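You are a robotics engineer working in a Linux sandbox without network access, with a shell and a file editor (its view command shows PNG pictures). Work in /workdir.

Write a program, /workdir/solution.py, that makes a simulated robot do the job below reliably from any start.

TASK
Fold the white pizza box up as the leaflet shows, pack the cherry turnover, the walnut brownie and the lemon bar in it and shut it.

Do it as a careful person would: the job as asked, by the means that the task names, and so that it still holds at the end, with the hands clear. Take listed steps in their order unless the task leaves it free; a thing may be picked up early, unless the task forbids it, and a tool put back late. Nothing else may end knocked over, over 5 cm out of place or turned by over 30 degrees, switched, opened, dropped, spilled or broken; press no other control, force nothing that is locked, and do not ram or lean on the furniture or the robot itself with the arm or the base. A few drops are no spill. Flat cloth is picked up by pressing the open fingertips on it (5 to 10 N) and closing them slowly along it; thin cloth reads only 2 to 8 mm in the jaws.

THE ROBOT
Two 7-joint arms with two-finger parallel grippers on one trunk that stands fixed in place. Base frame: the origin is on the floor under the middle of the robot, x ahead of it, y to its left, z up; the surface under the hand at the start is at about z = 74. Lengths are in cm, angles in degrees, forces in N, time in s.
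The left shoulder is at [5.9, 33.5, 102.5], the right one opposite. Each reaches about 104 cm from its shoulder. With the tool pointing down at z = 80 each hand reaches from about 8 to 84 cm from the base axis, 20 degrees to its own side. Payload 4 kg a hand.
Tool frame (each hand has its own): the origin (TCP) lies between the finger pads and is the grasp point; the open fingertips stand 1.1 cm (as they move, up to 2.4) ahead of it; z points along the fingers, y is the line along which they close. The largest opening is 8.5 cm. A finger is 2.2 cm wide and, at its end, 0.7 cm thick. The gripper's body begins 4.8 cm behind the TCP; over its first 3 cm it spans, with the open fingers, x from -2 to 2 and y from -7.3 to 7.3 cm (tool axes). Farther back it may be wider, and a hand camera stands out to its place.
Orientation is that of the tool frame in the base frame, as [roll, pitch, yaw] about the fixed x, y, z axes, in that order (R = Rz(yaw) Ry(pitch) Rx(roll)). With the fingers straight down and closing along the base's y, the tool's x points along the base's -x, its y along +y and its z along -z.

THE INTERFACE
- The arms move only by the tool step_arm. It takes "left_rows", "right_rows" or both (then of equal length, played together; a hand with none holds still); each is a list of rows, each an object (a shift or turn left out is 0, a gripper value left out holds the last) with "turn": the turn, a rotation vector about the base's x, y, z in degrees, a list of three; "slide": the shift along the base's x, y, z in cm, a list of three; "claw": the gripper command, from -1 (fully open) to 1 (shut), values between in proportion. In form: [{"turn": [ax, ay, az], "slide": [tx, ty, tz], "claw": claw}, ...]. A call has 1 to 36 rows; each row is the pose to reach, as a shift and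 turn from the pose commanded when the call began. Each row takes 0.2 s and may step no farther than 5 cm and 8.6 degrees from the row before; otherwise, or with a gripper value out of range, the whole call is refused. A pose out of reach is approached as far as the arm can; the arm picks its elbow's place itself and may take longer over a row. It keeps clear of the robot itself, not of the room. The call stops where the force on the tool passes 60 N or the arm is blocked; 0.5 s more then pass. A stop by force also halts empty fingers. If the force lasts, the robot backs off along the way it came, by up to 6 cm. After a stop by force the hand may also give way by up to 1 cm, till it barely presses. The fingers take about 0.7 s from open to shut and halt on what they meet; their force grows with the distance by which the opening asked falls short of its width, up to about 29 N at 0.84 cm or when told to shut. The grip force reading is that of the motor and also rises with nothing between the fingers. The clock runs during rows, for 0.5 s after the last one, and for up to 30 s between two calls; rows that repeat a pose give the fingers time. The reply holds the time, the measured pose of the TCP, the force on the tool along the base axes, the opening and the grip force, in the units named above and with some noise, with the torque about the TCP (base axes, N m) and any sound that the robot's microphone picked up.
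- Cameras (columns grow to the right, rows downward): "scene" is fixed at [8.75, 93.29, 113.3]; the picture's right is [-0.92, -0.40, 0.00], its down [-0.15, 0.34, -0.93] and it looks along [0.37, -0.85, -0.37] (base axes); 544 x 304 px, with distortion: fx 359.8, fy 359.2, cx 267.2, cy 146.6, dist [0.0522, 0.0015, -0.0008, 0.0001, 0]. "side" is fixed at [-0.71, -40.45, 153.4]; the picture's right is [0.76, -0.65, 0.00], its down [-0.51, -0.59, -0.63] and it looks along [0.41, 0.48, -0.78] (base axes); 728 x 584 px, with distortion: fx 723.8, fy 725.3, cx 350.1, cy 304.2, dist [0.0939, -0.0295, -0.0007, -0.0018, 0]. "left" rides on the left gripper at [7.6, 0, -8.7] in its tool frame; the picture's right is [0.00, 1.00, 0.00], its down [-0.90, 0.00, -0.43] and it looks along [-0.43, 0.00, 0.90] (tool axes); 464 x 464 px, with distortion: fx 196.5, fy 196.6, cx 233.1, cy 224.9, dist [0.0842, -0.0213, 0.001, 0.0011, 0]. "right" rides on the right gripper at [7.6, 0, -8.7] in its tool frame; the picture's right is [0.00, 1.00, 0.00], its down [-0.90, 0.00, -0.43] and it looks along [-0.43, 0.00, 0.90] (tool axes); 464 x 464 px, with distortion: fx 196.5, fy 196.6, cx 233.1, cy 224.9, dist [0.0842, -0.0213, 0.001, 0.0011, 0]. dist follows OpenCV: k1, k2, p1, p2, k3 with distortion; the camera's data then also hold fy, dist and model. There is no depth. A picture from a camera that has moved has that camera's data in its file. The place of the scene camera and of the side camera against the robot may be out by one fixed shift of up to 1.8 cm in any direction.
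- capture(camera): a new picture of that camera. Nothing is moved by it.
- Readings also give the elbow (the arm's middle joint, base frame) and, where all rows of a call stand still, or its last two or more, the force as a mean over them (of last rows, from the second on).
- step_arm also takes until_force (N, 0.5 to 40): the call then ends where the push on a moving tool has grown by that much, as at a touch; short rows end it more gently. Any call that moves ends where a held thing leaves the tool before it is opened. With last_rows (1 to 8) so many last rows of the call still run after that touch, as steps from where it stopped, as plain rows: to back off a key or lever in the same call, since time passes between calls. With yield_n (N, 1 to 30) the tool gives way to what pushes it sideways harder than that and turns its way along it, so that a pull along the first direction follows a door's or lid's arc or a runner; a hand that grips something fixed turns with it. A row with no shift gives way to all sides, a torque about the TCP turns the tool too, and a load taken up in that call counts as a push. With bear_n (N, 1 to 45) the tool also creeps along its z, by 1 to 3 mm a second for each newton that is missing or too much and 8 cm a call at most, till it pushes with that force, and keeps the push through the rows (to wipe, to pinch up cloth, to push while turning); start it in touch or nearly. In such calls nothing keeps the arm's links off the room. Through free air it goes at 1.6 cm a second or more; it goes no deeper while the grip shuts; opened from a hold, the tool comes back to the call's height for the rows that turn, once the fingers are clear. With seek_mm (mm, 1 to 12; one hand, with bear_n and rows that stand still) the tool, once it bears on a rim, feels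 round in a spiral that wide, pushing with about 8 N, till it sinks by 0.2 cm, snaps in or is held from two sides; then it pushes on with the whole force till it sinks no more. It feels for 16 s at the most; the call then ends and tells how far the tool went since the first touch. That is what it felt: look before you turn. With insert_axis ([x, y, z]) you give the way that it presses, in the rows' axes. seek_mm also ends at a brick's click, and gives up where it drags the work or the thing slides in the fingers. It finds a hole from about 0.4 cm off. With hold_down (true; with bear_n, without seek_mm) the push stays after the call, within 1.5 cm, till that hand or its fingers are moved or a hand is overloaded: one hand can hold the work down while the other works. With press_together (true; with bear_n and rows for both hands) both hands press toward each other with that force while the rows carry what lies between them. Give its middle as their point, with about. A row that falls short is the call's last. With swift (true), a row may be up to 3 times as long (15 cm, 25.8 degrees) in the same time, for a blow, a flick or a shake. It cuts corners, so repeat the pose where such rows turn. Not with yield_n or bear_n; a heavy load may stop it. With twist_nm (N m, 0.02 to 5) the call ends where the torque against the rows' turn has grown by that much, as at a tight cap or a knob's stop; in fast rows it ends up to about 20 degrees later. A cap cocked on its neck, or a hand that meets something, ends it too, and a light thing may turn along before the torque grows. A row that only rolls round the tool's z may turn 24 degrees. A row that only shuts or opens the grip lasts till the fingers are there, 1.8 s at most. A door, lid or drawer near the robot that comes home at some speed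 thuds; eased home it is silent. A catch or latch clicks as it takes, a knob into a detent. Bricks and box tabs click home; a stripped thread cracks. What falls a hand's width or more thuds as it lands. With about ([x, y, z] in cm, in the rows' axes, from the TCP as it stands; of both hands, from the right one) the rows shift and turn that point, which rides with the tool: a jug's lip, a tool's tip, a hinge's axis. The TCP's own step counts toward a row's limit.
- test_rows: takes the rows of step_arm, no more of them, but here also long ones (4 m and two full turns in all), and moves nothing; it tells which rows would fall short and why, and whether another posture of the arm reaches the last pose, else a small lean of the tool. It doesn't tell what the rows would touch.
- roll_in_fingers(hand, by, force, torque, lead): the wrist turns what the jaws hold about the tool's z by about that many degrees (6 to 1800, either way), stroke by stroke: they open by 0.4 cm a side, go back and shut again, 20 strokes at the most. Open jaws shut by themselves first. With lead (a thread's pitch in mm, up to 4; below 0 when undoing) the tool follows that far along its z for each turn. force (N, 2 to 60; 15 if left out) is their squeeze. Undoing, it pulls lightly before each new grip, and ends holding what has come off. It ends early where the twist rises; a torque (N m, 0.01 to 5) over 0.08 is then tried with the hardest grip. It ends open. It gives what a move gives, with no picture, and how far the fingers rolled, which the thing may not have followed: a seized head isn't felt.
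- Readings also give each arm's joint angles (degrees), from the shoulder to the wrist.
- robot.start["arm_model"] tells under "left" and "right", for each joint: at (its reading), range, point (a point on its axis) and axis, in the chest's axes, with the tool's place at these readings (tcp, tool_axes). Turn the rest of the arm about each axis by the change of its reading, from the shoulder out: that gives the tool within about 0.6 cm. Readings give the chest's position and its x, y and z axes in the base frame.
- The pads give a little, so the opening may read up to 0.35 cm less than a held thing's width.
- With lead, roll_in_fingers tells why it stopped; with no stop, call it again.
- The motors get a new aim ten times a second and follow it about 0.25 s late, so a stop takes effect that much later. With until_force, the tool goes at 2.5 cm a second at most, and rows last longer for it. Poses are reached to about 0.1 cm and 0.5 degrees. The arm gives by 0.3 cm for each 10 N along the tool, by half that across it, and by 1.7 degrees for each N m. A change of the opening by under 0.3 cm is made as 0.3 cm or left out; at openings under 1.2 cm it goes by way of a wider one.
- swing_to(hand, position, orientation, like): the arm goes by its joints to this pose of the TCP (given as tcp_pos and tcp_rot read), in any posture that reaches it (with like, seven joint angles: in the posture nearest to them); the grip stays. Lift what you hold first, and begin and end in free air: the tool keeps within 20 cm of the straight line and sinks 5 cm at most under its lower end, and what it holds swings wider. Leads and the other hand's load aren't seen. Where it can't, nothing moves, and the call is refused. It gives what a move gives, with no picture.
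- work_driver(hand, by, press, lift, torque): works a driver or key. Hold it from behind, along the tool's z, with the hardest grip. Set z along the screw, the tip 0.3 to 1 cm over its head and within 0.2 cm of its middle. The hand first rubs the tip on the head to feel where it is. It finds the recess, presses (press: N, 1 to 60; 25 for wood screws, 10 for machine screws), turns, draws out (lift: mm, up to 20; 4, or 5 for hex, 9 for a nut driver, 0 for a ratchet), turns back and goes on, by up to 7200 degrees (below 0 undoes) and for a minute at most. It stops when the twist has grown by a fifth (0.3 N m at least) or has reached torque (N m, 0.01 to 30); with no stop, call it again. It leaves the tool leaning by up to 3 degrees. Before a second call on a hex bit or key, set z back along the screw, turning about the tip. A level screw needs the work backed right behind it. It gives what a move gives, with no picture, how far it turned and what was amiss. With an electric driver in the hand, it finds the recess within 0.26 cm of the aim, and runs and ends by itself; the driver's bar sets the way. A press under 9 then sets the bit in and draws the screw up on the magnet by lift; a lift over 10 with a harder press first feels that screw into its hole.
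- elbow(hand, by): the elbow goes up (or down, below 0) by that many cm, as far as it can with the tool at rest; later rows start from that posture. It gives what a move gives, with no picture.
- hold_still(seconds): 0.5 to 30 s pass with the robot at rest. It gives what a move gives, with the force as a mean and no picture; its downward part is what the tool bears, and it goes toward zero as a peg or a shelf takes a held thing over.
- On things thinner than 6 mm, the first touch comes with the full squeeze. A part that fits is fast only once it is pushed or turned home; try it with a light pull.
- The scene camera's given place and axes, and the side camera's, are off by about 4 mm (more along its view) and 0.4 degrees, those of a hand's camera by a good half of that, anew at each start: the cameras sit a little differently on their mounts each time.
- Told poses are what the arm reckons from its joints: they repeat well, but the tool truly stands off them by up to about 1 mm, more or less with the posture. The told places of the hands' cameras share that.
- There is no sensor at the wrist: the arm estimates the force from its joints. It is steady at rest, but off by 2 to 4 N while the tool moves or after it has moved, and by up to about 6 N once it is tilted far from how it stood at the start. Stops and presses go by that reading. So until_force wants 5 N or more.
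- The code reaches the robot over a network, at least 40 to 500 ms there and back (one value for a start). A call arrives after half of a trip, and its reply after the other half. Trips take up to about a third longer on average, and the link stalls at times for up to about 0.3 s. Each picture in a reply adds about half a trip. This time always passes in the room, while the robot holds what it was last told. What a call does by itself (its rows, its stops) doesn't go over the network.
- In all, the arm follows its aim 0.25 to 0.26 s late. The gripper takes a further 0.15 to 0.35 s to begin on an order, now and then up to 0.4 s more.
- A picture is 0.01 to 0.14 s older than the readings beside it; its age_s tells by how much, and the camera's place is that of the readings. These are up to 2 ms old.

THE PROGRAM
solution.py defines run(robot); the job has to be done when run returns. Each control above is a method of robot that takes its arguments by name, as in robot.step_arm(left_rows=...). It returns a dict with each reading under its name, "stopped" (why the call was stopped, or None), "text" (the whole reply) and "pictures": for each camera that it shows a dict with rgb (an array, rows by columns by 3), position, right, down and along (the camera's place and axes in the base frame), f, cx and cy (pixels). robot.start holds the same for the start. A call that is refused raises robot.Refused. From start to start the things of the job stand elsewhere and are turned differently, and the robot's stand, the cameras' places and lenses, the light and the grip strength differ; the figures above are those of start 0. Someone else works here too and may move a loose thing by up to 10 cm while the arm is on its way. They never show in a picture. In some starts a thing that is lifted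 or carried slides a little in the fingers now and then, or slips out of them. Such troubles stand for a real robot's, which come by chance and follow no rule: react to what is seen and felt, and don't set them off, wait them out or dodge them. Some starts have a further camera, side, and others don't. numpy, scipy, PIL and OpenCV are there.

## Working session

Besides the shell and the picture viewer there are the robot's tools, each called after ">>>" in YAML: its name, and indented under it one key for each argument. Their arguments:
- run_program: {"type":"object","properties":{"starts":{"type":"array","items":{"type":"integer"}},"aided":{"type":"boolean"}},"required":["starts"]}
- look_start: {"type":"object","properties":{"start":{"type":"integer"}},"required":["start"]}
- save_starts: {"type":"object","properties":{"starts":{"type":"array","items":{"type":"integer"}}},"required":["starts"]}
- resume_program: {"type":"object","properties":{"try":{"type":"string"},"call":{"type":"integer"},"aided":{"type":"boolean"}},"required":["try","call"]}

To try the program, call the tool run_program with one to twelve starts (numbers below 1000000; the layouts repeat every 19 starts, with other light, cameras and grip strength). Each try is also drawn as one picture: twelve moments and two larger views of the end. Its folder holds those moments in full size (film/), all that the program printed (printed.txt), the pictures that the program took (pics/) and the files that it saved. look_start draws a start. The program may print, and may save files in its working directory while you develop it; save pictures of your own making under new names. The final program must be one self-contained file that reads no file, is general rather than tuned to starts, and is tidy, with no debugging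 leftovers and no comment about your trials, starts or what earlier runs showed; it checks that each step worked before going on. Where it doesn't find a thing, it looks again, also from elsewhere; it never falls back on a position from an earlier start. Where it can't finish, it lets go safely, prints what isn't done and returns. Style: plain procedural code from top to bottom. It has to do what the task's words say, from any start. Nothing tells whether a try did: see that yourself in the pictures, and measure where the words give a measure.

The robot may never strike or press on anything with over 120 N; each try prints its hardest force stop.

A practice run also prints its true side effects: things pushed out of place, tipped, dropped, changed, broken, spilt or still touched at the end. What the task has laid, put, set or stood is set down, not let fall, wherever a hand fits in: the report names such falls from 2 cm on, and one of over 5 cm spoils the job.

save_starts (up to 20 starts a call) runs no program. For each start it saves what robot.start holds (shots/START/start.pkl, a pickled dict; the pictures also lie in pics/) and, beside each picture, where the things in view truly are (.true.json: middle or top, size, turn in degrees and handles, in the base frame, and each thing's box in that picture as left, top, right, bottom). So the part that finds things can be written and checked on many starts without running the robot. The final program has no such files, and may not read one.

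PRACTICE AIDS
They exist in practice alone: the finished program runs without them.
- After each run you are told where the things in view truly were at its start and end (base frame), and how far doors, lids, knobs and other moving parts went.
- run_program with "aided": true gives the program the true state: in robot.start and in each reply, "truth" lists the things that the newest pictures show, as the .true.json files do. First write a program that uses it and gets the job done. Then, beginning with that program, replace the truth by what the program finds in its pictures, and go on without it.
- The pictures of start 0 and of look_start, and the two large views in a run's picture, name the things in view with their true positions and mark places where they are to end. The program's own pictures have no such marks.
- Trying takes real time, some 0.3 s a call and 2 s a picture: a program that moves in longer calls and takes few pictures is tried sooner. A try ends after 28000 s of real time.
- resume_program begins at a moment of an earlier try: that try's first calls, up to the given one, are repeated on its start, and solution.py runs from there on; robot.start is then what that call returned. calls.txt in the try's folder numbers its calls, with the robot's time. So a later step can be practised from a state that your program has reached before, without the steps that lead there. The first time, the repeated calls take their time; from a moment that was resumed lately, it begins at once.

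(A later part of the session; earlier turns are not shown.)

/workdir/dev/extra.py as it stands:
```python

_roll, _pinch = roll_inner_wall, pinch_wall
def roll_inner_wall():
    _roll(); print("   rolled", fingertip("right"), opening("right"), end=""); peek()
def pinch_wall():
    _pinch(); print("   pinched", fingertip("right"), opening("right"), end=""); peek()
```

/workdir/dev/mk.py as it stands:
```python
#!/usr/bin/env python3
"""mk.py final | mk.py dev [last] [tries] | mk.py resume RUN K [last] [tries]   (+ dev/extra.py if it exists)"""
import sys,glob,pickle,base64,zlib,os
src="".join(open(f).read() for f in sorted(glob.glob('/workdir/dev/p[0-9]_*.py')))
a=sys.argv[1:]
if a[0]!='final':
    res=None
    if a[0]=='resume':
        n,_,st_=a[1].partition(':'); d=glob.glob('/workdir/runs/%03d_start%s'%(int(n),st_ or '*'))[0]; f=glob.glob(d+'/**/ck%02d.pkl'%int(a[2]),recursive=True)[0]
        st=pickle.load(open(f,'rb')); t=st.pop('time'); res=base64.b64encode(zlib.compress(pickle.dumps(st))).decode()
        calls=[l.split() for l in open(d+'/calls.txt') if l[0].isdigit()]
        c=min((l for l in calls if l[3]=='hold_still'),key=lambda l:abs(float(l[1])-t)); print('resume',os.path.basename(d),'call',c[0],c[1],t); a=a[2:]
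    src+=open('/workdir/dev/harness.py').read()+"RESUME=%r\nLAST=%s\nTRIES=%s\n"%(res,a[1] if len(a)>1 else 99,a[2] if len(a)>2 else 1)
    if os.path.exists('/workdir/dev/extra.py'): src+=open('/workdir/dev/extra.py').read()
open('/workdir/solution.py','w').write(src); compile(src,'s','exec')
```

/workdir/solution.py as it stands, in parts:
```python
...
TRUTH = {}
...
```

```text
truly, at the start (base frame, cm): white pizza box middle [41.2, 11.9, 74.1], turned 20.0 degrees; cherry turnover middle [27.7, -21.0, 75.0], turned 103.0 degrees; white pizza box inside top [41.2, 12.1, 74.3], turned 20.0 degrees; walnut brownie middle [63.4, -14.2, 74.9], turned 1.0 degrees; lemon bar middle [38.1, -19.2, 75.0], turned -53.0 degrees; white pizza box right side middle [52.1, 15.9, 74.1], turned to 0.0 degrees (shut 90.0, open 0.0); white pizza box front wall middle [45.4, 0.6, 74.1], turned to -0.0 degrees (shut 90.0, open 0.0); white pizza box wall top middle [46.3, -2.0, 74.1], turned to -0.0 degrees (shut 90.0, open 0.0); white pizza box right front ear middle [56.3, 4.4, 74.1], turned to -0.0 degrees (shut 90.0, open 0.0); white pizza box back wall middle [37.1, 23.3, 74.1], turned to -0.0 degrees (shut 90.0, open 0.0); white pizza box left side middle [30.4, 8.0, 74.1], turned to 0.0 degrees (shut 90.0, open 0.0); white pizza box inner wall middle [47.2, -4.5, 74.1], turned to 0.0 degrees (shut 90.0, open 0.0); white pizza box right back ear middle [48.0, 27.2, 74.1], turned to 0.0 degrees (shut 90.0, open 0.0); white pizza box left front ear middle [34.6, -3.5, 74.1], turned to -0.0 degrees (shut 90.0, open 0.0); box leaflet middle [73.0, 14.5, 87.3], turned -98.0 degrees; white pizza box left back ear middle [26.3, 19.3, 74.1], turned to 0.0 degrees (shut 90.0, open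 0.0)
truly, at the end (base frame, cm): white pizza box middle [44.8, 11.2, 74.2], turned 0.0 degrees; cherry turnover middle [27.7, -21.0, 75.0], turned 103.0 degrees; white pizza box inside top [44.8, 11.4, 74.3], turned 0.0 degrees; walnut brownie middle [63.4, -14.2, 74.9], turned 1.0 degrees; lemon bar middle [38.1, -19.2, 75.0], turned -53.0 degrees; white pizza box wall top middle [44.7, 1.9, 78.9], turned to 94.8 degrees (shut 90.0, open 0.0); white pizza box front wall middle [44.7, 1.5, 76.6], turned to 89.4 degrees (shut 90.0, open 0.0); white pizza box inner wall middle [44.7, 2.2, 76.5], turned to 84.3 degrees (shut 90.0, open 0.0); white pizza box left side middle [35.6, 11.3, 76.6], turned to 90.0 degrees (shut 90.0, open 0.0); white pizza box right side middle [53.9, 11.1, 76.6], turned to 90.3 degrees (shut 90.0, open 0.0); white pizza box left back ear middle [38.4, 20.4, 76.6], turned to 95.0 degrees (shut 90.0, open 0.0); white pizza box right back ear middle [51.3, 20.2, 76.5], turned to 95.4 degrees (shut 90.0, open 0.0); white pizza box back wall middle [44.9, 23.3, 74.2], turned to -0.1 degrees (shut 90.0, open 0.0); box leaflet middle [73.0, 14.5, 87.3], turned -98.0 degrees; white pizza box lid middle [45.0, 34.8, 74.1], turned to 0.1 degrees (shut 90.0, open 0.0); white pizza box left lid wing middle [34.4, 35.3, 74.2], turned to 0.0 degrees (shut 90.0, open 0.0)
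truly, parts that move: white pizza box right side turns from 90 (shut) to 0 (open) degrees: 0 at the start, 0 to 153.3 on the way, 90.3 at the end; white pizza box front wall turns from 90 (shut) to 0 (open) degrees: -0 at the start, -0 to 90.8 on the way, 89.4 at the end; white pizza box wall top turns from 90 (shut) to 0 (open) degrees: -0 at the start, -0 to 97.9 on the way, 94.8 at the end; white pizza box right front ear turns from 90 (shut) to 0 (open) degrees: -0 at the start, -54.5 to 141.9 on the way, 89.6 at the end; white pizza box back wall turns from 90 (shut) to 0 (open) degrees: -0 at the start, -1.1 to 0.4 on the way, -0.1 at the end; white pizza box left side turns from 90 (shut) to 0 (open) degrees: 0 at the start, 0 to 147.6 on the way, 90 at the end; white pizza box inner wall turns from 90 (shut) to 0 (open) degrees: 0 at the start, 0 to 108.7 on the way, 84.3 at the end; white pizza box right back ear turns from 90 (shut) to 0 (open) degrees: 0 at the start, -54.4 to 160.2 on the way, 95.4 at the end

start 236: the program ran to its end; ended at 604 s after 228 calls; force stops 0; side effects: none; picture: runs/064_start236/film.png
truly, at the start (base frame, cm): white pizza box middle [45.9, 19.8, 74.1], turned 3.0 degrees; cherry turnover middle [38.0, -10.9, 75.0], turned 78.0 degrees; white pizza box inside top [45.9, 20.0, 74.3], turned 3.0 degrees; walnut brownie middle [53.4, -29.7, 74.9], turned -81.0 degrees; lemon bar middle [59.6, -14.4, 75.0], turned 163.0 degrees; white pizza box back wall middle [45.2, 31.9, 74.1], turned to -0.0 degrees (shut 90.0, open 0.0); white pizza box right side middle [57.4, 20.5, 74.1], turned to 0.0 degrees (shut 90.0, open 0.0); white pizza box right back ear middle [56.8, 32.5, 74.1], turned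 to 0.0 degrees (shut 90.0, open 0.0); white pizza box left side middle [34.3, 19.2, 74.1], turned to 0.0 degrees (shut 90.0, open 0.0); white pizza box front wall middle [46.6, 7.8, 74.1], turned to -0.0 degrees (shut 90.0, open 0.0); white pizza box left back ear middle [33.7, 31.2, 74.1], turned to 0.0 degrees (shut 90.0, open 0.0); white pizza box right front ear middle [58.1, 8.2, 74.1], turned to -0.0 degrees (shut 90.0, open 0.0); white pizza box wall top middle [46.7, 5.0, 74.1], turned to -0.0 degrees (shut 90.0, open 0.0); box leaflet middle [77.1, 21.3, 87.3], turned -79.0 degrees; white pizza box lid middle [44.6, 43.4, 74.1], turned to 0.0 degrees (shut 90.0, open 0.0); white pizza box inner wall middle [46.8, 2.3, 74.1], turned to 0.0 degrees (shut 90.0, open 0.0)
truly, at the end (base frame, cm): white pizza box middle [46.0, 18.2, 74.2], turned 0.0 degrees; cherry turnover middle [38.0, -10.9, 75.0], turned 78.0 degrees; white pizza box inside top [46.0, 18.4, 74.3], turned 0.0 degrees; walnut brownie middle [53.4, -29.7, 74.9], turned -81.0 degrees; lemon bar middle [59.6, -14.4, 75.0], turned 163.0 degrees; white pizza box wall top middle [46.0, 8.8, 78.9], turned to 94.9 degrees (shut 90.0, open 0.0); white pizza box front wall middle [46.0, 8.5, 76.6], turned to 89.4 degrees (shut 90.0, open 0.0); white pizza box inner wall middle [46.0, 9.2, 76.5], turned to 84.2 degrees (shut 90.0, open 0.0); white pizza box left side middle [36.9, 18.2, 76.6], turned to 90.0 degrees (shut 90.0, open 0.0); white pizza box right side middle [55.2, 18.2, 76.6], turned to 90.1 degrees (shut 90.0, open 0.0); white pizza box left back ear middle [39.6, 27.3, 76.6], turned to 94.6 degrees (shut 90.0, open 0.0); white pizza box right back ear middle [52.5, 27.2, 76.6], turned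 to 95.1 degrees (shut 90.0, open 0.0); white pizza box back wall middle [46.1, 30.3, 74.2], turned to -0.1 degrees (shut 90.0, open 0.0); white pizza box lid middle [46.1, 41.8, 74.1], turned to 0.1 degrees (shut 90.0, open 0.0); white pizza box left lid wing middle [35.5, 42.2, 74.2], turned to 0.0 degrees (shut 90.0, open 0.0); box leaflet middle [77.1, 21.3, 87.3], turned -79.0 degrees
truly, parts that move: white pizza box back wall turns from 90 (shut) to 0 (open) degrees: -0 at the start, -1.4 to 0.4 on the way, -0.1 at the end; white pizza box right side turns from 90 (shut) to 0 (open) degrees: 0 at the start, 0 to 153.4 on the way, 90.1 at the end; white pizza box right back ear turns from 90 (shut) to 0 (open) degrees: 0 at the start, -54.6 to 159.7 on the way, 95.1 at the end; white pizza box left side turns from 90 (shut) to 0 (open) degrees: 0 at the start, 0 to 148.7 on the way, 90 at the end; white pizza box front wall turns from 90 (shut) to 0 (open) degrees: -0 at the start, -0 to 90.7 on the way, 89.4 at the end; white pizza box left back ear turns from 90 (shut) to 0 (open) degrees: 0 at the start, -37 to 158.9 on the way, 94.6 at the end; white pizza box right front ear turns from 90 (shut) to 0 (open) degrees: -0 at the start, -54.6 to 141.8 on the way, 89.6 at the end; white pizza box wall top turns from 90 (shut) to 0 (open) degrees: -0 at the start, -0 to 98.1 on the way, 94.9 at the end
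```

```bash
cd /workdir; for d in runs/064_*; do echo "#### $d"; f=$(find $d -name log.txt); sed -n '/^== 6/,$p' $f | grep -E "rolled|pinched|>>|!!|Not done|^   peek" | sed -E 's/peek t=[0-9]* //; s/(LBE|RBE|LFE|RFE|LS|RS)=[0-9-]* //g; s/; the commanded.*//' | cut -c1-130; done
```

```text
#### runs/064_start207
   >> t=516 STOP stopped in row 23 (right hand): the held thing left the tool
   rolled [ 0.27 -8.62  1.21] 2.29   [45.9, 22.1, 74.1] 0.0 FW=89 IW=67 WT=94 []
   pinched [ 0.17 -9.08  1.26] 1.56   [45.8, 22.0, 74.1] 0.0 FW=89 IW=99 WT=73 []
   >> t=542 heard: click, click
   [45.6, 22.1, 74.2] 0.0 FW=90 IW=84 WT=95 []
#### runs/064_start208
   rolled [ 0.02 -8.72  1.12] 2.21   [45.9, 16.1, 74.1] 0.0 FW=89 IW=71 WT=91 []
   pinched [ 0.03 -9.33  1.22] 0.92   [45.9, 16.1, 74.1] 0.0 FW=90 IW=109 WT=71 []
   >> t=556 heard: click, click
   [45.8, 16.2, 74.2] 0.0 FW=89 IW=84 WT=95 []
#### runs/064_start211
   rolled [ 0.06 -8.83  1.3 ] 1.84   [46.0, 26.1, 74.1] -1.0 FW=90 IW=115 WT=52 []
   pinched [-0.04 -9.22  1.  ] 0.92   [46.0, 26.1, 74.1] -1.0 FW=90 IW=120 WT=59 []
   >> t=544 heard: click, click
   [45.9, 26.1, 74.2] 0.0 FW=89 IW=86 WT=93 []
#### runs/064_start215
   rolled [ 0.14 -8.91  1.19] 1.8   [46.0, 15.0, 74.1] 0.0 FW=90 IW=110 WT=56 []
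   pinched [ 0.13 -9.36  1.03] 0.92   [46.0, 15.0, 74.1] 0.0 FW=90 IW=120 WT=59 []
   >> t=592 heard: click, click
   [45.9, 15.2, 74.2] 0.0 FW=89 IW=86 WT=93 []
#### runs/064_start218
   >> t=500 STOP stopped in row 8 (right hand): the held thing left the tool
   rolled [ 0.01 -8.79  1.02] 1.72   [48.6, 8.2, 74.1] 0.0 FW=90 IW=116 WT=51 []
   pinched [ 0.02 -9.19  0.9 ] 0.92   [48.6, 8.2, 74.1] 0.0 FW=90 IW=120 WT=59 []
   >> t=523 heard: click, click
   [48.7, 8.2, 74.2] -1.0 FW=89 IW=88 WT=91 []
#### runs/064_start223
   rolled [ 0.22 -8.59  1.16] 2.29   [45.9, 8.3, 74.1] 0.0 FW=89 IW=68 WT=93 []
   pinched [ 0.17 -9.25  1.23] 0.93   [45.8, 8.3, 74.1] 0.0 FW=90 IW=109 WT=71 []
   >> t=555 heard: click, click
   [45.7, 8.3, 74.2] 0.0 FW=89 IW=84 WT=95 []
#### runs/064_start226
   rolled [ 0.39 -8.94  1.15] 1.81   [46.0, 21.2, 74.1] 0.0 FW=90 IW=107 WT=60 []
   pinched [ 0.39 -9.34  1.11] 0.92   [46.0, 21.2, 74.1] 0.0 FW=90 IW=119 WT=60 []
   >> t=505 heard: click, click
   [45.7, 21.4, 74.2] 0.0 FW=89 IW=86 WT=93 []
#### runs/064_start228
   rolled [ 0.16 -8.6   1.2 ] 2.35   [45.0, 11.0, 74.1] 0.0 FW=89 IW=63 WT=96 []
   pinched [ 0.12 -9.3   1.28] 0.92   [45.0, 11.0, 74.1] -1.0 FW=90 IW=109 WT=72 []
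   >> t=546 heard: click, click
   [44.8, 11.2, 74.2] 0.0 FW=89 IW=84 WT=95 []
#### runs/064_start235
   rolled [ 0.26 -8.53  1.27] 2.3   [48.8, 21.1, 74.1] 0.0 FW=89 IW=63 WT=96 []
   pinched [ 0.16 -8.8   1.31] 1.87   [48.8, 21.1, 74.1] 0.0 FW=89 IW=84 WT=82 []
   pinched [ 0.15 -9.25  1.23] 0.94   [48.7, 21.1, 74.1] 0.0 FW=90 IW=109 WT=71 []
   >> t=499 heard: click, click
   [48.7, 21.1, 74.2] 0.0 FW=89 IW=84 WT=95 []
#### runs/064_start236
   >> t=511 STOP stopped in row 16 (right hand): the held thing left the tool
   >> t=516 STOP stopped in row 9 (right hand): the held thing left the tool
   rolled [ 0.15 -8.54  0.92] 2.05   [46.1, 18.3, 74.1] 0.0 FW=89 IW=80 WT=84 []
   pinched [ 0.   -9.18  0.98] 0.94   [46.0, 18.2, 74.1] 0.0 FW=90 IW=110 WT=70 []
   >> t=538 heard: click, click
   [46.0, 18.2, 74.2] 0.0 FW=89 IW=84 WT=95 []
```

```bash
cd /workdir; rm dev/extra.py; python3 dev/mk.py final; cp solution.py dev/bak/final_065.py; diff dev/bak/final_053.py solution.py; OMP_NUM_THREADS=1 timeout 500 python3 dev/mock.py 2>&1 | tail -4; grep -c "harness\|TRUTH\|pickle" solution.py
```

```text
945c945
<     That finger goes on past the wall's edge, to push it home from low down."""
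---
>     That finger closes in as it goes past the wall's edge, to keep it down and to push it home from low down."""
949,950c949,951
<     go("right", [outer_finger(-9.5, z, tilt) for z, tilt in ((3.0, 30), (2.5, 15), (2.3, 0), (0.75, 0))], step=0.4, turn=3)
<     go("right", [outer_finger(-9.5, 0.75, 0, width) for width in (3.4, 2.8, 2.2, 1.6) for _ in range(4)])
---
>     way = (3.0, 30, 4.0), (2.6, 18, 4.0), (2.4, 9, 3.65), (2.2, 0, 3.3), (1.5, 0, 2.95), (0.75, 0, 2.6)
>     go("right", [outer_finger(-9.45, z, tilt, width) for z, tilt, width in way], step=0.25, turn=3)
>     go("right", [outer_finger(-9.5, 0.75, 0, width) for width in (2.1, 1.6) for _ in range(4)])
956a958,959
>         if opening("right") > 3.5:
>             raise Failed("the inner wall has sprung up between the fingers")
983a987
>         expect(sprung, locked, dict(front=52, rim=27, inner=58))
985d988
<         expect(sprung, locked)
The box is folded, packed and shut.
mock ended: t=1040 calls=418 real=10
0
```

>>> run_program:
  starts: [238,239,240,241,242,243,244,245,246,247]

```text
start 238: the program ran to its end; ended at 1163 s after 491 calls; force stops 0; side effects: none; picture: runs/065_start238/film.png
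truly, at the start (base frame, cm): white pizza box middle [48.9, 23.5, 74.1], turned 20.0 degrees; cherry turnover middle [55.4, -8.5, 75.0], turned 44.0 degrees; white pizza box inside top [48.8, 23.7, 74.3], turned 20.0 degrees; walnut brownie middle [39.4, -4.0, 74.9], turned 51.0 degrees; lemon bar middle [67.2, -7.5, 75.0], turned 76.0 degrees; white pizza box back wall middle [44.8, 34.9, 74.1], turned to -0.0 degrees (shut 90.0, open 0.0); white pizza box left front ear middle [42.1, 8.1, 74.1], turned to -0.0 degrees (shut 90.0, open 0.0); white pizza box left side middle [38.0, 19.7, 74.1], turned to 0.0 degrees (shut 90.0, open 0.0); white pizza box right side middle [59.7, 27.4, 74.1], turned to 0.0 degrees (shut 90.0, open 0.0); white pizza box inner wall middle [54.7, 7.1, 74.1], turned to 0.0 degrees (shut 90.0, open 0.0); white pizza box front wall middle [52.9, 12.2, 74.1], turned to -0.0 degrees (shut 90.0, open 0.0); white pizza box wall top middle [53.8, 9.6, 74.1], turned to -0.0 degrees (shut 90.0, open 0.0); white pizza box left back ear middle [33.9, 31.0, 74.1], turned to 0.0 degrees (shut 90.0, open 0.0); white pizza box right back ear middle [55.7, 38.7, 74.1], turned to 0.0 degrees (shut 90.0, open 0.0); white pizza box right front ear middle [63.8, 15.9, 74.1], turned to -0.0 degrees (shut 90.0, open 0.0); white pizza box lid middle [40.9, 45.8, 74.1], turned to 0.0 degrees (shut 90.0, open 0.0)
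truly, at the end (base frame, cm): white pizza box middle [46.1, 14.8, 74.2], turned 0.0 degrees; cherry turnover middle [46.1, 11.0, 75.3], turned 0.0 degrees; white pizza box inside top [46.1, 14.9, 74.3], turned 0.0 degrees; walnut brownie middle [39.4, -4.0, 74.9], turned 51.0 degrees; lemon bar middle [67.2, -7.5, 75.0], turned 76.0 degrees; white pizza box lid flap middle [46.0, 47.9, 76.1], turned to 80.4 degrees (shut 90.0, open 0.0); white pizza box left lid wing middle [37.3, 38.7, 76.0], turned to 87.9 degrees (shut 90.0, open 0.0); white pizza box wall top middle [46.1, 5.4, 78.9], turned to 91.7 degrees (shut 90.0, open 0.0); white pizza box lid middle [46.0, 38.4, 74.1], turned to 0.0 degrees (shut 90.0, open 0.0); white pizza box left front ear middle [39.8, 5.4, 76.6], turned to 89.6 degrees (shut 90.0, open 0.0); white pizza box front wall middle [46.1, 5.1, 76.6], turned to 89.4 degrees (shut 90.0, open 0.0); white pizza box inner wall middle [46.1, 5.8, 76.6], turned to 87.5 degrees (shut 90.0, open 0.0); white pizza box right lid wing middle [54.8, 38.7, 76.0], turned to 88.4 degrees (shut 90.0, open 0.0); white pizza box right front ear middle [52.3, 5.4, 76.6], turned to 89.6 degrees (shut 90.0, open 0.0); white pizza box left side middle [36.9, 14.8, 76.6], turned to 89.9 degrees (shut 90.0, open 0.0); white pizza box back wall middle [46.1, 26.8, 74.2], turned to -0.0 degrees (shut 90.0, open 0.0)
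truly, parts that move: white pizza box back wall turns from 90 (shut) to 0 (open) degrees: -0 at the start, -1.1 to 0.3 on the way, -0 at the end; white pizza box left front ear turns from 90 (shut) to 0 (open) degrees: -0 at the start, -27.9 to 139 on the way, 89.6 at the end; white pizza box left side turns from 90 (shut) to 0 (open) degrees: 0 at the start, 0 to 146.7 on the way, 89.9 at the end; white pizza box right side turns from 90 (shut) to 0 (open) degrees: 0 at the start, 0 to 146.7 on the way, 89.4 at the end; white pizza box inner wall turns from 90 (shut) to 0 (open) degrees: 0 at the start, 0 to 120.6 on the way, 87.5 at the end; white pizza box front wall turns from 90 (shut) to 0 (open) degrees: -0 at the start, -0 to 91.7 on the way, 89.4 at the end; white pizza box wall top turns from 90 (shut) to 0 (open) degrees: -0 at the start, -0 to 93.4 on the way, 91.7 at the end; white pizza box left back ear turns from 90 (shut) to 0 (open) degrees: 0 at the start, -27.9 to 159.4 on the way, 94.3 at the end
While packing the walnut brownie: the walnut brownie is not to be seen.
While packing the walnut brownie: the walnut brownie is not to be seen.
While packing the walnut brownie: the walnut brownie is not to be seen.
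While packing the walnut brownie: the walnut brownie is not to be seen.
While packing the walnut brownie: the walnut brownie is not to be seen.
While packing the walnut brownie: the walnut brownie is not to be seen.
Not done: packing the walnut brownie, packing the lemon bar, shutting the lid.

start 239: the program ran to its end; ended at 1339 s after 531 calls; force stops 0; side effects: none; picture: runs/065_start239/film.png
truly, at the start (base frame, cm): white pizza box middle [42.0, 21.1, 74.1], turned 12.0 degrees; cherry turnover middle [41.9, -18.9, 75.0], turned 76.0 degrees; white pizza box inside top [42.0, 21.3, 74.3], turned 12.0 degrees; walnut brownie middle [57.5, -11.7, 74.9], turned -32.0 degrees; lemon bar middle [56.5, -0.6, 75.0], turned -59.0 degrees; white pizza box right back ear middle [50.9, 35.2, 74.1], turned to 0.0 degrees (shut 90.0, open 0.0); white pizza box right side middle [53.3, 23.4, 74.1], turned to 0.0 degrees (shut 90.0, open 0.0); box leaflet middle [75.9, 21.8, 87.3], turned -84.0 degrees; white pizza box back wall middle [39.6, 32.9, 74.1], turned to -0.0 degrees (shut 90.0, open 0.0); white pizza box right lid wing middle [47.6, 46.7, 74.1], turned to 0.0 degrees (shut 90.0, open 0.0); white pizza box right front ear middle [55.8, 11.4, 74.1], turned to -0.0 degrees (shut 90.0, open 0.0); white pizza box lid middle [37.3, 44.2, 74.1], turned to 0.0 degrees (shut 90.0, open 0.0); white pizza box front wall middle [44.4, 9.3, 74.1], turned to -0.0 degrees (shut 90.0, open 0.0); white pizza box inner wall middle [45.5, 3.9, 74.1], turned to 0.0 degrees (shut 90.0, open 0.0); white pizza box wall top middle [45.0, 6.6, 74.1], turned to -0.0 degrees (shut 90.0, open 0.0); white pizza box left back ear middle [28.3, 30.5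, 74.1], turned to 0.0 degrees (shut 90.0, open 0.0)
truly, at the end (base frame, cm): white pizza box middle [45.9, 7.8, 74.1], turned 0.0 degrees; cherry turnover middle [45.8, 3.8, 75.3], turned 1.0 degrees; white pizza box inside top [45.9, 8.0, 74.3], turned 0.0 degrees; walnut brownie middle [49.2, 11.3, 75.2], turned -90.0 degrees; lemon bar middle [42.5, 11.2, 75.3], turned -90.0 degrees; white pizza box wall top middle [45.9, -1.5, 78.9], turned to 92.8 degrees (shut 90.0, open 0.0); white pizza box lid middle [45.9, 8.5, 78.8], turned to 92.7 degrees (shut 90.0, open 0.0); white pizza box lid flap middle [45.9, -0.7, 76.8], turned to 87.1 degrees (shut 90.0, open 0.0); white pizza box inner wall middle [45.9, -1.1, 76.6], turned to 86.3 degrees (shut 90.0, open 0.0); white pizza box front wall middle [46.0, -1.9, 76.6], turned to 89.4 degrees (shut 90.0, open 0.0); white pizza box left front ear middle [39.7, -1.5, 76.6], turned to 89.6 degrees (shut 90.0, open 0.0); white pizza box right front ear middle [52.2, -1.5, 76.5], turned to 89.6 degrees (shut 90.0, open 0.0); white pizza box left lid wing middle [37.2, 8.2, 77.0], turned to 88.4 degrees (shut 90.0, open 0.0); white pizza box right lid wing middle [54.7, 8.2, 77.0], turned to 89.0 degrees (shut 90.0, open 0.0); white pizza box left side middle [36.8, 7.8, 76.6], turned to 89.9 degrees (shut 90.0, open 0.0); white pizza box right side middle [55.1, 7.8, 76.6], turned to 90.2 degrees (shut 90.0, open 0.0)
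truly, parts that move: white pizza box right back ear turns from 90 (shut) to 0 (open) degrees: 0 at the start, -52.6 to 159.8 on the way, 94.6 at the end; white pizza box right side turns from 90 (shut) to 0 (open) degrees: 0 at the start, 0 to 152.8 on the way, 90.2 at the end; white pizza box back wall turns from 90 (shut) to 0 (open) degrees: -0 at the start, -1.6 to 90.7 on the way, 87.9 at the end; white pizza box right lid wing turns from 90 (shut) to 0 (open) degrees: 0 at the start, 0 to 148.9 on the way, 89 at the end; white pizza box right front ear turns from 90 (shut) to 0 (open) degrees: -0 at the start, -52.7 to 140.8 on the way, 89.6 at the end; white pizza box lid turns from 90 (shut) to 0 (open) degrees: 0 at the start, -0.7 to 93.1 on the way, 92.7 at the end; white pizza box front wall turns from 90 (shut) to 0 (open) degrees: -0 at the start, -0 to 90.8 on the way, 89.4 at the end; white pizza box inner wall turns from 90 (shut) to 0 (open) degrees: 0 at the start, 0 to 102.6 on the way, 86.3 at the end
While folding the near wing: the near wing does not stand.
The box is folded, packed and shut.

start 240: the program ran to its end; ended at 1329 s after 492 calls; force stops 0; side effects: none; picture: runs/065_start240/film.png
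truly, at the start (base frame, cm): white pizza box middle [39.3, 22.2, 74.1], turned -4.0 degrees; cherry turnover middle [40.2, -22.5, 75.0], turned -134.0 degrees; white pizza box inside top [39.3, 22.4, 74.3], turned -4.0 degrees; walnut brownie middle [39.1, -6.6, 74.9], turned -120.0 degrees; lemon bar middle [61.2, -10.9, 75.0], turned 160.0 degrees; white pizza box right side middle [50.8, 21.5, 74.1], turned to 0.0 degrees (shut 90.0, open 0.0); white pizza box right back ear middle [51.6, 33.5, 74.1], turned to 0.0 degrees (shut 90.0, open 0.0); box leaflet middle [76.1, 20.8, 87.3], turned -96.0 degrees; white pizza box back wall middle [40.1, 34.3, 74.1], turned to -0.0 degrees (shut 90.0, open 0.0); white pizza box right front ear middle [50.0, 9.3, 74.1], turned to -0.0 degrees (shut 90.0, open 0.0); white pizza box front wall middle [38.5, 10.2, 74.1], turned to -0.0 degrees (shut 90.0, open 0.0); white pizza box right lid wing middle [51.4, 45.5, 74.1], turned to 0.0 degrees (shut 90.0, open 0.0); white pizza box wall top middle [38.3, 7.5, 74.1], turned to -0.0 degrees (shut 90.0, open 0.0); white pizza box lid middle [40.8, 45.8, 74.1], turned to 0.0 degrees (shut 90.0, open 0.0); white pizza box inner wall middle [38.2, 4.8, 74.1], turned to 0.0 degrees (shut 90.0, open 0.0); white pizza box left side middle [27.7, 23.0, 74.1], turned to 0.0 degrees (shut 90.0, open 0.0)
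truly, at the end (base frame, cm): white pizza box middle [45.9, 8.0, 74.1], turned 0.0 degrees; cherry turnover middle [46.0, 3.8, 75.3], turned -179.0 degrees; white pizza box inside top [45.9, 8.1, 74.3], turned 0.0 degrees; walnut brownie middle [49.2, 11.4, 75.2], turned -89.0 degrees; lemon bar middle [42.4, 11.2, 75.3], turned 90.0 degrees; white pizza box wall top middle [46.0, -1.4, 78.9], turned to 91.7 degrees (shut 90.0, open 0.0); white pizza box lid middle [45.9, 8.5, 78.6], turned to 92.8 degrees (shut 90.0, open 0.0); white pizza box inner wall middle [46.0, -1.0, 76.6], turned to 87.4 degrees (shut 90.0, open 0.0); white pizza box front wall middle [46.0, -1.7, 76.6], turned to 89.4 degrees (shut 90.0, open 0.0); white pizza box lid flap middle [46.0, -0.6, 76.3], turned to 87.3 degrees (shut 90.0, open 0.0); white pizza box left front ear middle [39.7, -1.4, 76.6], turned to 89.6 degrees (shut 90.0, open 0.0); white pizza box right front ear middle [52.2, -1.3, 76.6], turned to 89.6 degrees (shut 90.0, open 0.0); white pizza box left lid wing middle [37.1, 8.2, 76.7], turned to 87.8 degrees (shut 90.0, open 0.0); white pizza box right lid wing middle [54.7, 8.3, 76.7], turned to 87.8 degrees (shut 90.0, open 0.0); white pizza box left side middle [36.7, 7.9, 76.6], turned to 89.8 degrees (shut 90.0, open 0.0); white pizza box right side middle [55.1, 8.0, 76.6], turned to 89.6 degrees (shut 90.0, open 0.0)
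truly, parts that move: white pizza box right side turns from 90 (shut) to 0 (open) degrees: 0 at the start, 0 to 150.2 on the way, 89.6 at the end; white pizza box right back ear turns from 90 (shut) to 0 (open) degrees: 0 at the start, -43.2 to 159.6 on the way, 94.1 at the end; white pizza box back wall turns from 90 (shut) to 0 (open) degrees: -0 at the start, -1.5 to 90.7 on the way, 89.3 at the end; white pizza box right front ear turns from 90 (shut) to 0 (open) degrees: -0 at the start, -43.2 to 137.6 on the way, 89.6 at the end; white pizza box front wall turns from 90 (shut) to 0 (open) degrees: -0 at the start, -0 to 90.9 on the way, 89.4 at the end; white pizza box right lid wing turns from 90 (shut) to 0 (open) degrees: 0 at the start, 0 to 145.8 on the way, 87.8 at the end; white pizza box wall top turns from 90 (shut) to 0 (open) degrees: -0 at the start, -0 to 94.5 on the way, 91.7 at the end; white pizza box lid turns from 90 (shut) to 0 (open) degrees: 0 at the start, -1.5 to 92.8 on the way, 92.8 at the end
The box is folded, packed and shut.

start 241: the program ran to its end; ended at 1210 s after 495 calls; force stops 0; side effects: none; picture: runs/065_start241/film.png
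truly, at the start (base frame, cm): white pizza box middle [59.7, 16.3, 74.1], turned -4.0 degrees; cherry turnover middle [47.0, -12.2, 75.0], turned 15.0 degrees; white pizza box inside top [59.7, 16.4, 74.3], turned -4.0 degrees; walnut brownie middle [39.8, -2.2, 74.9], turned -112.0 degrees; lemon bar middle [66.3, -22.1, 75.0], turned 66.0 degrees; white pizza box left side middle [48.2, 17.0, 74.1], turned to 0.0 degrees (shut 90.0, open 0.0); white pizza box left back ear middle [49.0, 29.0, 74.1], turned to 0.0 degrees (shut 90.0, open 0.0); white pizza box back wall middle [60.5, 28.3, 74.1], turned to -0.0 degrees (shut 90.0, open 0.0); white pizza box left front ear middle [47.4, 4.8, 74.1], turned to -0.0 degrees (shut 90.0, open 0.0); white pizza box front wall middle [58.9, 4.2, 74.1], turned to -0.0 degrees (shut 90.0, open 0.0); white pizza box wall top middle [58.8, 1.5, 74.1], turned to -0.0 degrees (shut 90.0, open 0.0); white pizza box right side middle [71.3, 15.5, 74.1], turned to 0.0 degrees (shut 90.0, open 0.0); white pizza box inner wall middle [58.6, -1.2, 74.1], turned to 0.0 degrees (shut 90.0, open 0.0); white pizza box left lid wing middle [50.7, 40.9, 74.1], turned to 0.0 degrees (shut 90.0, open 0.0); white pizza box right back ear middle [72.0, 27.5, 74.1], turned to 0.0 degrees (shut 90.0, open 0.0); white pizza box lid middle [61.3, 39.8, 74.1], turned to 0.0 degrees (shut 90.0, open 0.0)
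truly, at the end (base frame, cm): white pizza box middle [46.2, 7.8, 74.1], turned -1.0 degrees; cherry turnover middle [46.2, 3.8, 75.3], turned -1.0 degrees; white pizza box inside top [46.2, 8.0, 74.3], turned -1.0 degrees; walnut brownie middle [49.6, 11.1, 75.2], turned -91.0 degrees; lemon bar middle [42.8, 11.3, 75.3], turned 89.0 degrees; white pizza box wall top middle [46.0, -1.5, 79.0], turned to 88.5 degrees (shut 90.0, open 0.0); white pizza box lid middle [46.2, 8.4, 78.6], turned to 92.6 degrees (shut 90.0, open 0.0); white pizza box inner wall middle [46.0, -1.1, 76.6], turned to 90.6 degrees (shut 90.0, open 0.0); white pizza box front wall middle [46.0, -1.9, 76.6], turned to 89.4 degrees (shut 90.0, open 0.0); white pizza box lid flap middle [46.0, -0.8, 76.3], turned to 87.5 degrees (shut 90.0, open 0.0); white pizza box right front ear middle [52.3, -1.6, 76.6], turned to 89.6 degrees (shut 90.0, open 0.0); white pizza box left front ear middle [39.8, -1.4, 76.6], turned to 89.6 degrees (shut 90.0, open 0.0); white pizza box right lid wing middle [54.9, 8.0, 76.7], turned to 87.8 degrees (shut 90.0, open 0.0); white pizza box left lid wing middle [37.4, 8.2, 76.7], turned to 88.1 degrees (shut 90.0, open 0.0); white pizza box right side middle [55.3, 7.7, 76.6], turned to 89.6 degrees (shut 90.0, open 0.0); white pizza box left side middle [37.0, 8.0, 76.6], turned to 89.6 degrees (shut 90.0, open 0.0)
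truly, parts that move: white pizza box left side turns from 90 (shut) to 0 (open) degrees: 0 at the start, 0 to 146.7 on the way, 89.6 at the end; white pizza box left back ear turns from 90 (shut) to 0 (open) degrees: 0 at the start, -27.9 to 160.7 on the way, 95.4 at the end; white pizza box back wall turns from 90 (shut) to 0 (open) degrees: -0 at the start, -1.4 to 90.6 on the way, 89.5 at the end; white pizza box left front ear turns from 90 (shut) to 0 (open) degrees: -0 at the start, -27.9 to 136.9 on the way, 89.6 at the end; white pizza box front wall turns from 90 (shut) to 0 (open) degrees: -0 at the start, -0 to 91.8 on the way, 89.4 at the end; white pizza box wall top turns from 90 (shut) to 0 (open) degrees: -0 at the start, -0 to 93.2 on the way, 88.5 at the end; white pizza box right side turns from 90 (shut) to 0 (open) degrees: 0 at the start, 0 to 146.5 on the way, 89.6 at the end; white pizza box inner wall turns from 90 (shut) to 0 (open) degrees: 0 at the start, 0 to 120.5 on the way, 90.6 at the end
While packing the cherry turnover: the pastry has slipped out of the fingers.
The box is folded, packed and shut.

start 242: the program ran to its end; ended at 1072 s after 434 calls; force stops 0; side effects: none; picture: runs/065_start242/film.png
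truly, at the start (base frame, cm): white pizza box middle [51.4, 12.1, 74.1], turned 10.0 degrees; cherry turnover middle [36.0, -24.5, 75.0], turned -105.0 degrees; white pizza box inside top [51.3, 12.2, 74.3], turned 10.0 degrees; walnut brownie middle [44.1, -21.7, 74.9], turned 64.0 degrees; lemon bar middle [63.5, -20.5, 75.0], turned -20.0 degrees; white pizza box back wall middle [49.2, 24.0, 74.1], turned to -0.0 degrees (shut 90.0, open 0.0); white pizza box right side middle [62.7, 14.1, 74.1], turned to 0.0 degrees (shut 90.0, open 0.0); white pizza box left side middle [40.0, 10.0, 74.1], turned to 0.0 degrees (shut 90.0, open 0.0); white pizza box right back ear middle [60.6, 25.9, 74.1], turned to 0.0 degrees (shut 90.0, open 0.0); white pizza box front wall middle [53.5, 0.2, 74.1], turned to -0.0 degrees (shut 90.0, open 0.0); white pizza box left back ear middle [37.9, 21.8, 74.1], turned to 0.0 degrees (shut 90.0, open 0.0); white pizza box wall top middle [54.0, -2.5, 74.1], turned to -0.0 degrees (shut 90.0, open 0.0); white pizza box inner wall middle [54.5, -5.2, 74.1], turned to 0.0 degrees (shut 90.0, open 0.0); white pizza box right front ear middle [64.9, 2.1, 74.1], turned to -0.0 degrees (shut 90.0, open 0.0); white pizza box left front ear middle [42.2, -2.0, 74.1], turned to -0.0 degrees (shut 90.0, open 0.0); white pizza box lid middle [47.2, 35.3, 74.1], turned to 0.0 degrees (shut 90.0, open 0.0)
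truly, at the end (base frame, cm): white pizza box middle [47.0, 7.4, 74.1], turned 0.0 degrees; cherry turnover middle [46.9, 3.5, 75.3], turned -179.0 degrees; white pizza box inside top [47.0, 7.6, 74.3], turned 0.0 degrees; walnut brownie middle [50.3, 10.9, 75.2], turned 90.0 degrees; lemon bar middle [43.5, 10.7, 75.3], turned -89.0 degrees; white pizza box wall top middle [47.0, -1.9, 78.9], turned to 92.4 degrees (shut 90.0, open 0.0); white pizza box lid middle [47.0, 7.9, 78.6], turned to 92.2 degrees (shut 90.0, open 0.0); white pizza box inner wall middle [47.0, -1.5, 76.6], turned to 86.8 degrees (shut 90.0, open 0.0); white pizza box front wall middle [47.0, -2.3, 76.6], turned to 89.4 degrees (shut 90.0, open 0.0); white pizza box lid flap middle [47.0, -1.2, 76.3], turned to 88.0 degrees (shut 90.0, open 0.0); white pizza box left front ear middle [40.8, -1.9, 76.6], turned to 89.6 degrees (shut 90.0, open 0.0); white pizza box right front ear middle [53.2, -1.9, 76.5], turned to 89.6 degrees (shut 90.0, open 0.0); white pizza box left lid wing middle [38.2, 7.6, 76.7], turned to 87.8 degrees (shut 90.0, open 0.0); white pizza box right lid wing middle [55.7, 7.7, 76.7], turned to 87.9 degrees (shut 90.0, open 0.0); white pizza box left side middle [37.8, 7.4, 76.6], turned to 90.0 degrees (shut 90.0, open 0.0); white pizza box right side middle [56.1, 7.5, 76.6], turned to 90.2 degrees (shut 90.0, open 0.0)
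truly, parts that move: white pizza box back wall turns from 90 (shut) to 0 (open) degrees: -0 at the start, -1.2 to 90.7 on the way, 89.9 at the end; white pizza box right side turns from 90 (shut) to 0 (open) degrees: 0 at the start, 0 to 153.2 on the way, 90.2 at the end; white pizza box left side turns from 90 (shut) to 0 (open) degrees: 0 at the start, 0 to 149.1 on the way, 90 at the end; white pizza box right back ear turns from 90 (shut) to 0 (open) degrees: 0 at the start, -54.1 to 161.2 on the way, 95.1 at the end; white pizza box front wall turns from 90 (shut) to 0 (open) degrees: -0 at the start, -0 to 90.8 on the way, 89.4 at the end; white pizza box left back ear turns from 90 (shut) to 0 (open) degrees: 0 at the start, -38.9 to 159.2 on the way, 93.8 at the end; white pizza box wall top turns from 90 (shut) to 0 (open) degrees: -0 at the start, -0 to 97.7 on the way, 92.4 at the end; white pizza box inner wall turns from 90 (shut) to 0 (open) degrees: 0 at the start, 0 to 106.9 on the way, 86.8 at the end
The box is folded, packed and shut.

start 243: the program ran to its end; ended at 1263 s after 445 calls; force stops 0; side effects: none; picture: runs/065_start243/film.png
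truly, at the start (base frame, cm): white pizza box middle [41.2, 18.2, 74.1], turned 3.0 degrees; cherry turnover middle [46.7, -14.7, 75.0], turned 89.0 degrees; white pizza box inside top [41.1, 18.4, 74.3], turned 3.0 degrees; walnut brownie middle [56.2, -25.7, 74.9], turned 160.0 degrees; lemon bar middle [59.6, -14.2, 75.0], turned 112.0 degrees; white pizza box right side middle [52.7, 18.8, 74.1], turned to 0.0 degrees (shut 90.0, open 0.0); white pizza box right front ear middle [53.4, 6.6, 74.1], turned to -0.0 degrees (shut 90.0, open 0.0); white pizza box right back ear middle [52.0, 30.8, 74.1], turned to 0.0 degrees (shut 90.0, open 0.0); white pizza box front wall middle [41.8, 6.1, 74.1], turned to -0.0 degrees (shut 90.0, open 0.0); white pizza box wall top middle [42.0, 3.4, 74.1], turned to -0.0 degrees (shut 90.0, open 0.0); white pizza box back wall middle [40.5, 30.3, 74.1], turned to -0.0 degrees (shut 90.0, open 0.0); white pizza box inner wall middle [42.2, 0.7, 74.1], turned to 0.0 degrees (shut 90.0, open 0.0); box leaflet middle [76.8, 27.9, 87.3], turned -86.0 degrees; white pizza box left side middle [29.6, 17.5, 74.1], turned to 0.0 degrees (shut 90.0, open 0.0); white pizza box left front ear middle [30.3, 5.3, 74.1], turned to -0.0 degrees (shut 90.0, open 0.0); white pizza box right lid wing middle [50.4, 42.7, 74.1], turned to 0.0 degrees (shut 90.0, open 0.0)
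truly, at the end (base frame, cm): white pizza box middle [47.4, 7.7, 74.1], turned 0.0 degrees; cherry turnover middle [47.3, 3.8, 75.3], turned 0.0 degrees; white pizza box inside top [47.4, 7.9, 74.3], turned 0.0 degrees; walnut brownie middle [50.8, 11.2, 75.2], turned 90.0 degrees; lemon bar middle [44.0, 11.2, 75.3], turned 90.0 degrees; white pizza box wall top middle [47.3, -1.6, 78.9], turned to 91.9 degrees (shut 90.0, open 0.0); white pizza box lid middle [47.4, 8.2, 78.6], turned to 91.8 degrees (shut 90.0, open 0.0); white pizza box inner wall middle [47.3, -1.2, 76.6], turned to 87.2 degrees (shut 90.0, open 0.0); white pizza box front wall middle [47.3, -1.9, 76.6], turned to 89.4 degrees (shut 90.0, open 0.0); white pizza box lid flap middle [47.3, -0.9, 76.3], turned to 88.5 degrees (shut 90.0, open 0.0); white pizza box left front ear middle [41.1, -1.6, 76.6], turned to 89.6 degrees (shut 90.0, open 0.0); white pizza box right front ear middle [53.6, -1.6, 76.6], turned to 89.6 degrees (shut 90.0, open 0.0); white pizza box left lid wing middle [38.6, 8.0, 76.7], turned to 87.8 degrees (shut 90.0, open 0.0); white pizza box right lid wing middle [56.1, 7.9, 76.7], turned to 87.8 degrees (shut 90.0, open 0.0); white pizza box left side middle [38.2, 7.8, 76.6], turned to 89.8 degrees (shut 90.0, open 0.0); white pizza box right side middle [56.5, 7.7, 76.6], turned to 90.0 degrees (shut 90.0, open 0.0)
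truly, parts that move: white pizza box right side turns from 90 (shut) to 0 (open) degrees: 0 at the start, 0 to 152.1 on the way, 90 at the end; white pizza box right front ear turns from 90 (shut) to 0 (open) degrees: -0 at the start, -50.1 to 141.8 on the way, 89.6 at the end; white pizza box right back ear turns from 90 (shut) to 0 (open) degrees: 0 at the start, -50.1 to 159.8 on the way, 94.6 at the end; white pizza box front wall turns from 90 (shut) to 0 (open) degrees: -0 at the start, -0 to 90.8 on the way, 89.4 at the end; white pizza box wall top turns from 90 (shut) to 0 (open) degrees: -0 at the start, -0 to 97.9 on the way, 91.9 at the end; white pizza box back wall turns from 90 (shut) to 0 (open) degrees: -0 at the start, -1.9 to 90.7 on the way, 90.3 at the end; white pizza box inner wall turns from 90 (shut) to 0 (open) degrees: 0 at the start, 0 to 109.2 on the way, 87.2 at the end; white pizza box left side turns from 90 (shut) to 0 (open) degrees: 0 at the start, 0 to 149.3 on the way, 89.8 at the end
The box is folded, packed and shut.

start 244: the program ran to its end; ended at 1096 s after 434 calls; force stops 0; side effects: none; picture: runs/065_start244/film.png
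truly, at the start (base frame, cm): white pizza box middle [44.9, 13.5, 74.1], turned 0.0 degrees; cherry turnover middle [43.8, -27.5, 75.0], turned 160.0 degrees; white pizza box inside top [44.9, 13.7, 74.3], turned 0.0 degrees; walnut brownie middle [62.3, -9.3, 74.9], turned 40.0 degrees; lemon bar middle [64.5, -24.0, 75.0], turned -130.0 degrees; white pizza box back wall middle [44.9, 25.6, 74.1], turned to -0.0 degrees (shut 90.0, open 0.0); white pizza box right back ear middle [56.4, 25.6, 74.1], turned to 0.0 degrees (shut 90.0, open 0.0); white pizza box right side middle [56.5, 13.6, 74.1], turned to 0.0 degrees (shut 90.0, open 0.0); white pizza box lid middle [44.8, 37.2, 74.1], turned to 0.0 degrees (shut 90.0, open 0.0); white pizza box right lid wing middle [55.4, 37.5, 74.1], turned to 0.0 degrees (shut 90.0, open 0.0); white pizza box left back ear middle [33.3, 25.5, 74.1], turned to 0.0 degrees (shut 90.0, open 0.0); white pizza box left side middle [33.4, 13.5, 74.1], turned to 0.0 degrees (shut 90.0, open 0.0); white pizza box front wall middle [45.0, 1.5, 74.1], turned to -0.0 degrees (shut 90.0, open 0.0); white pizza box inner wall middle [45.1, -4.0, 74.1], turned to 0.0 degrees (shut 90.0, open 0.0); white pizza box right front ear middle [56.6, 1.4, 74.1], turned to -0.0 degrees (shut 90.0, open 0.0); white pizza box left lid wing middle [34.2, 37.4, 74.1], turned to 0.0 degrees (shut 90.0, open 0.0)
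truly, at the end (base frame, cm): white pizza box middle [47.1, 7.6, 74.1], turned 0.0 degrees; cherry turnover middle [47.3, 3.8, 75.3], turned 180.0 degrees; white pizza box inside top [47.1, 7.7, 74.3], turned 0.0 degrees; walnut brownie middle [50.5, 10.9, 75.2], turned 89.0 degrees; lemon bar middle [43.8, 11.0, 75.3], turned -90.0 degrees; white pizza box wall top middle [47.1, -1.8, 79.0], turned to 87.1 degrees (shut 90.0, open 0.0); white pizza box lid middle [47.1, 8.1, 78.6], turned to 92.6 degrees (shut 90.0, open 0.0); white pizza box inner wall middle [47.1, -1.4, 76.6], turned to 92.0 degrees (shut 90.0, open 0.0); white pizza box front wall middle [47.0, -2.1, 76.6], turned to 89.4 degrees (shut 90.0, open 0.0); white pizza box lid flap middle [47.1, -1.0, 76.3], turned to 87.5 degrees (shut 90.0, open 0.0); white pizza box left front ear middle [40.8, -1.7, 76.6], turned to 89.6 degrees (shut 90.0, open 0.0); white pizza box right front ear middle [53.3, -1.8, 76.6], turned to 89.6 degrees (shut 90.0, open 0.0); white pizza box left lid wing middle [38.4, 7.9, 76.7], turned to 87.9 degrees (shut 90.0, open 0.0); white pizza box right lid wing middle [55.9, 7.8, 76.7], turned to 87.8 degrees (shut 90.0, open 0.0); white pizza box left side middle [38.0, 7.6, 76.6], turned to 89.6 degrees (shut 90.0, open 0.0); white pizza box right side middle [56.3, 7.5, 76.6], turned to 89.6 degrees (shut 90.0, open 0.0)
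truly, parts that move: white pizza box back wall turns from 90 (shut) to 0 (open) degrees: -0 at the start, -0.9 to 90.6 on the way, 89.4 at the end; white pizza box right back ear turns from 90 (shut) to 0 (open) degrees: 0 at the start, -27.9 to 157 on the way, 92.8 at the end; white pizza box right side turns from 90 (shut) to 0 (open) degrees: 0 at the start, 0 to 146.6 on the way, 89.6 at the end; white pizza box lid turns from 90 (shut) to 0 (open) degrees: 0 at the start, -0.6 to 92.6 on the way, 92.6 at the end; white pizza box right lid wing turns from 90 (shut) to 0 (open) degrees: 0 at the start, 0 to 144.9 on the way, 87.8 at the end; white pizza box left back ear turns from 90 (shut) to 0 (open) degrees: 0 at the start, -35.1 to 159.8 on the way, 94.5 at the end; white pizza box left side turns from 90 (shut) to 0 (open) degrees: 0 at the start, 0 to 148.3 on the way, 89.6 at the end; white pizza box front wall turns from 90 (shut) to 0 (open) degrees: -0 at the start, -0 to 91.3 on the way, 89.4 at the end
The box is folded, packed and shut.

start 245: the program ran to its end; ended at 1293 s after 470 calls; force stops 0; side effects: none; picture: runs/065_start245/film.png
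truly, at the start (base frame, cm): white pizza box middle [44.7, 24.3, 74.1], turned 16.0 degrees; cherry turnover middle [40.6, -6.7, 75.0], turned 170.0 degrees; white pizza box inside top [44.6, 24.5, 74.3], turned 16.0 degrees; walnut brownie middle [53.3, -17.8, 74.9], turned -118.0 degrees; lemon bar middle [65.7, -7.3, 75.0], turned 7.0 degrees; white pizza box right side middle [55.8, 27.4, 74.1], turned to 0.0 degrees (shut 90.0, open 0.0); white pizza box right back ear middle [52.6, 39.0, 74.1], turned to 0.0 degrees (shut 90.0, open 0.0); white pizza box back wall middle [41.5, 36.0, 74.1], turned to -0.0 degrees (shut 90.0, open 0.0); box leaflet middle [77.7, 27.6, 87.3], turned -100.0 degrees; white pizza box right front ear middle [59.1, 15.6, 74.1], turned to -0.0 degrees (shut 90.0, open 0.0); white pizza box right lid wing middle [48.5, 50.2, 74.1], turned to 0.0 degrees (shut 90.0, open 0.0); white pizza box front wall middle [47.9, 12.7, 74.1], turned to -0.0 degrees (shut 90.0, open 0.0); white pizza box lid middle [38.4, 47.1, 74.1], turned to 0.0 degrees (shut 90.0, open 0.0); white pizza box left side middle [33.5, 21.2, 74.1], turned to 0.0 degrees (shut 90.0, open 0.0); white pizza box left back ear middle [30.3, 32.8, 74.1], turned to 0.0 degrees (shut 90.0, open 0.0); white pizza box wall top middle [48.7, 10.1, 74.1], turned to -0.0 degrees (shut 90.0, open 0.0)
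truly, at the end (base frame, cm): white pizza box middle [46.2, 11.9, 74.1], turned -2.0 degrees; cherry turnover middle [46.0, 7.8, 75.3], turned 178.0 degrees; white pizza box inside top [46.2, 12.1, 74.3], turned -2.0 degrees; walnut brownie middle [49.7, 15.1, 75.2], turned -92.0 degrees; lemon bar middle [42.9, 15.4, 75.3], turned -92.0 degrees; white pizza box wall top middle [45.9, 2.6, 78.9], turned to 92.1 degrees (shut 90.0, open 0.0); white pizza box lid middle [46.2, 12.4, 78.6], turned to 92.4 degrees (shut 90.0, open 0.0); white pizza box inner wall middle [45.9, 2.9, 76.6], turned to 87.0 degrees (shut 90.0, open 0.0); white pizza box front wall middle [45.9, 2.2, 76.6], turned to 89.4 degrees (shut 90.0, open 0.0); white pizza box lid flap middle [46.0, 3.3, 76.3], turned to 87.7 degrees (shut 90.0, open 0.0); white pizza box right front ear middle [52.2, 2.4, 76.5], turned to 89.6 degrees (shut 90.0, open 0.0); white pizza box left front ear middle [39.7, 2.7, 76.6], turned to 89.6 degrees (shut 90.0, open 0.0); white pizza box right lid wing middle [55.0, 11.9, 76.7], turned to 87.9 degrees (shut 90.0, open 0.0); white pizza box left lid wing middle [37.4, 12.4, 76.7], turned to 87.8 degrees (shut 90.0, open 0.0); white pizza box right side middle [55.3, 11.7, 76.6], turned to 90.1 degrees (shut 90.0, open 0.0); white pizza box left side middle [37.0, 12.2, 76.6], turned to 89.9 degrees (shut 90.0, open 0.0)
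truly, parts that move: white pizza box right side turns from 90 (shut) to 0 (open) degrees: 0 at the start, 0 to 152 on the way, 90.1 at the end; white pizza box right back ear turns from 90 (shut) to 0 (open) degrees: 0 at the start, -49.7 to 160.6 on the way, 94.4 at the end; white pizza box back wall turns from 90 (shut) to 0 (open) degrees: -0 at the start, -1.1 to 90.7 on the way, 89.7 at the end; white pizza box right front ear turns from 90 (shut) to 0 (open) degrees: -0 at the start, -49.8 to 139.6 on the way, 89.6 at the end; white pizza box right lid wing turns from 90 (shut) to 0 (open) degrees: 0 at the start, 0 to 146.3 on the way, 87.9 at the end; white pizza box front wall turns from 90 (shut) to 0 (open) degrees: -0 at the start, -0 to 91 on the way, 89.4 at the end; white pizza box lid turns from 90 (shut) to 0 (open) degrees: 0 at the start, -0.7 to 92.4 on the way, 92.4 at the end; white pizza box left side turns from 90 (shut) to 0 (open) degrees: 0 at the start, 0 to 149 on the way, 89.9 at the end
The box is folded, packed and shut.

start 246: the program ran to its end; ended at 1307 s after 529 calls; force stops 0; side effects: none; picture: runs/065_start246/film.png
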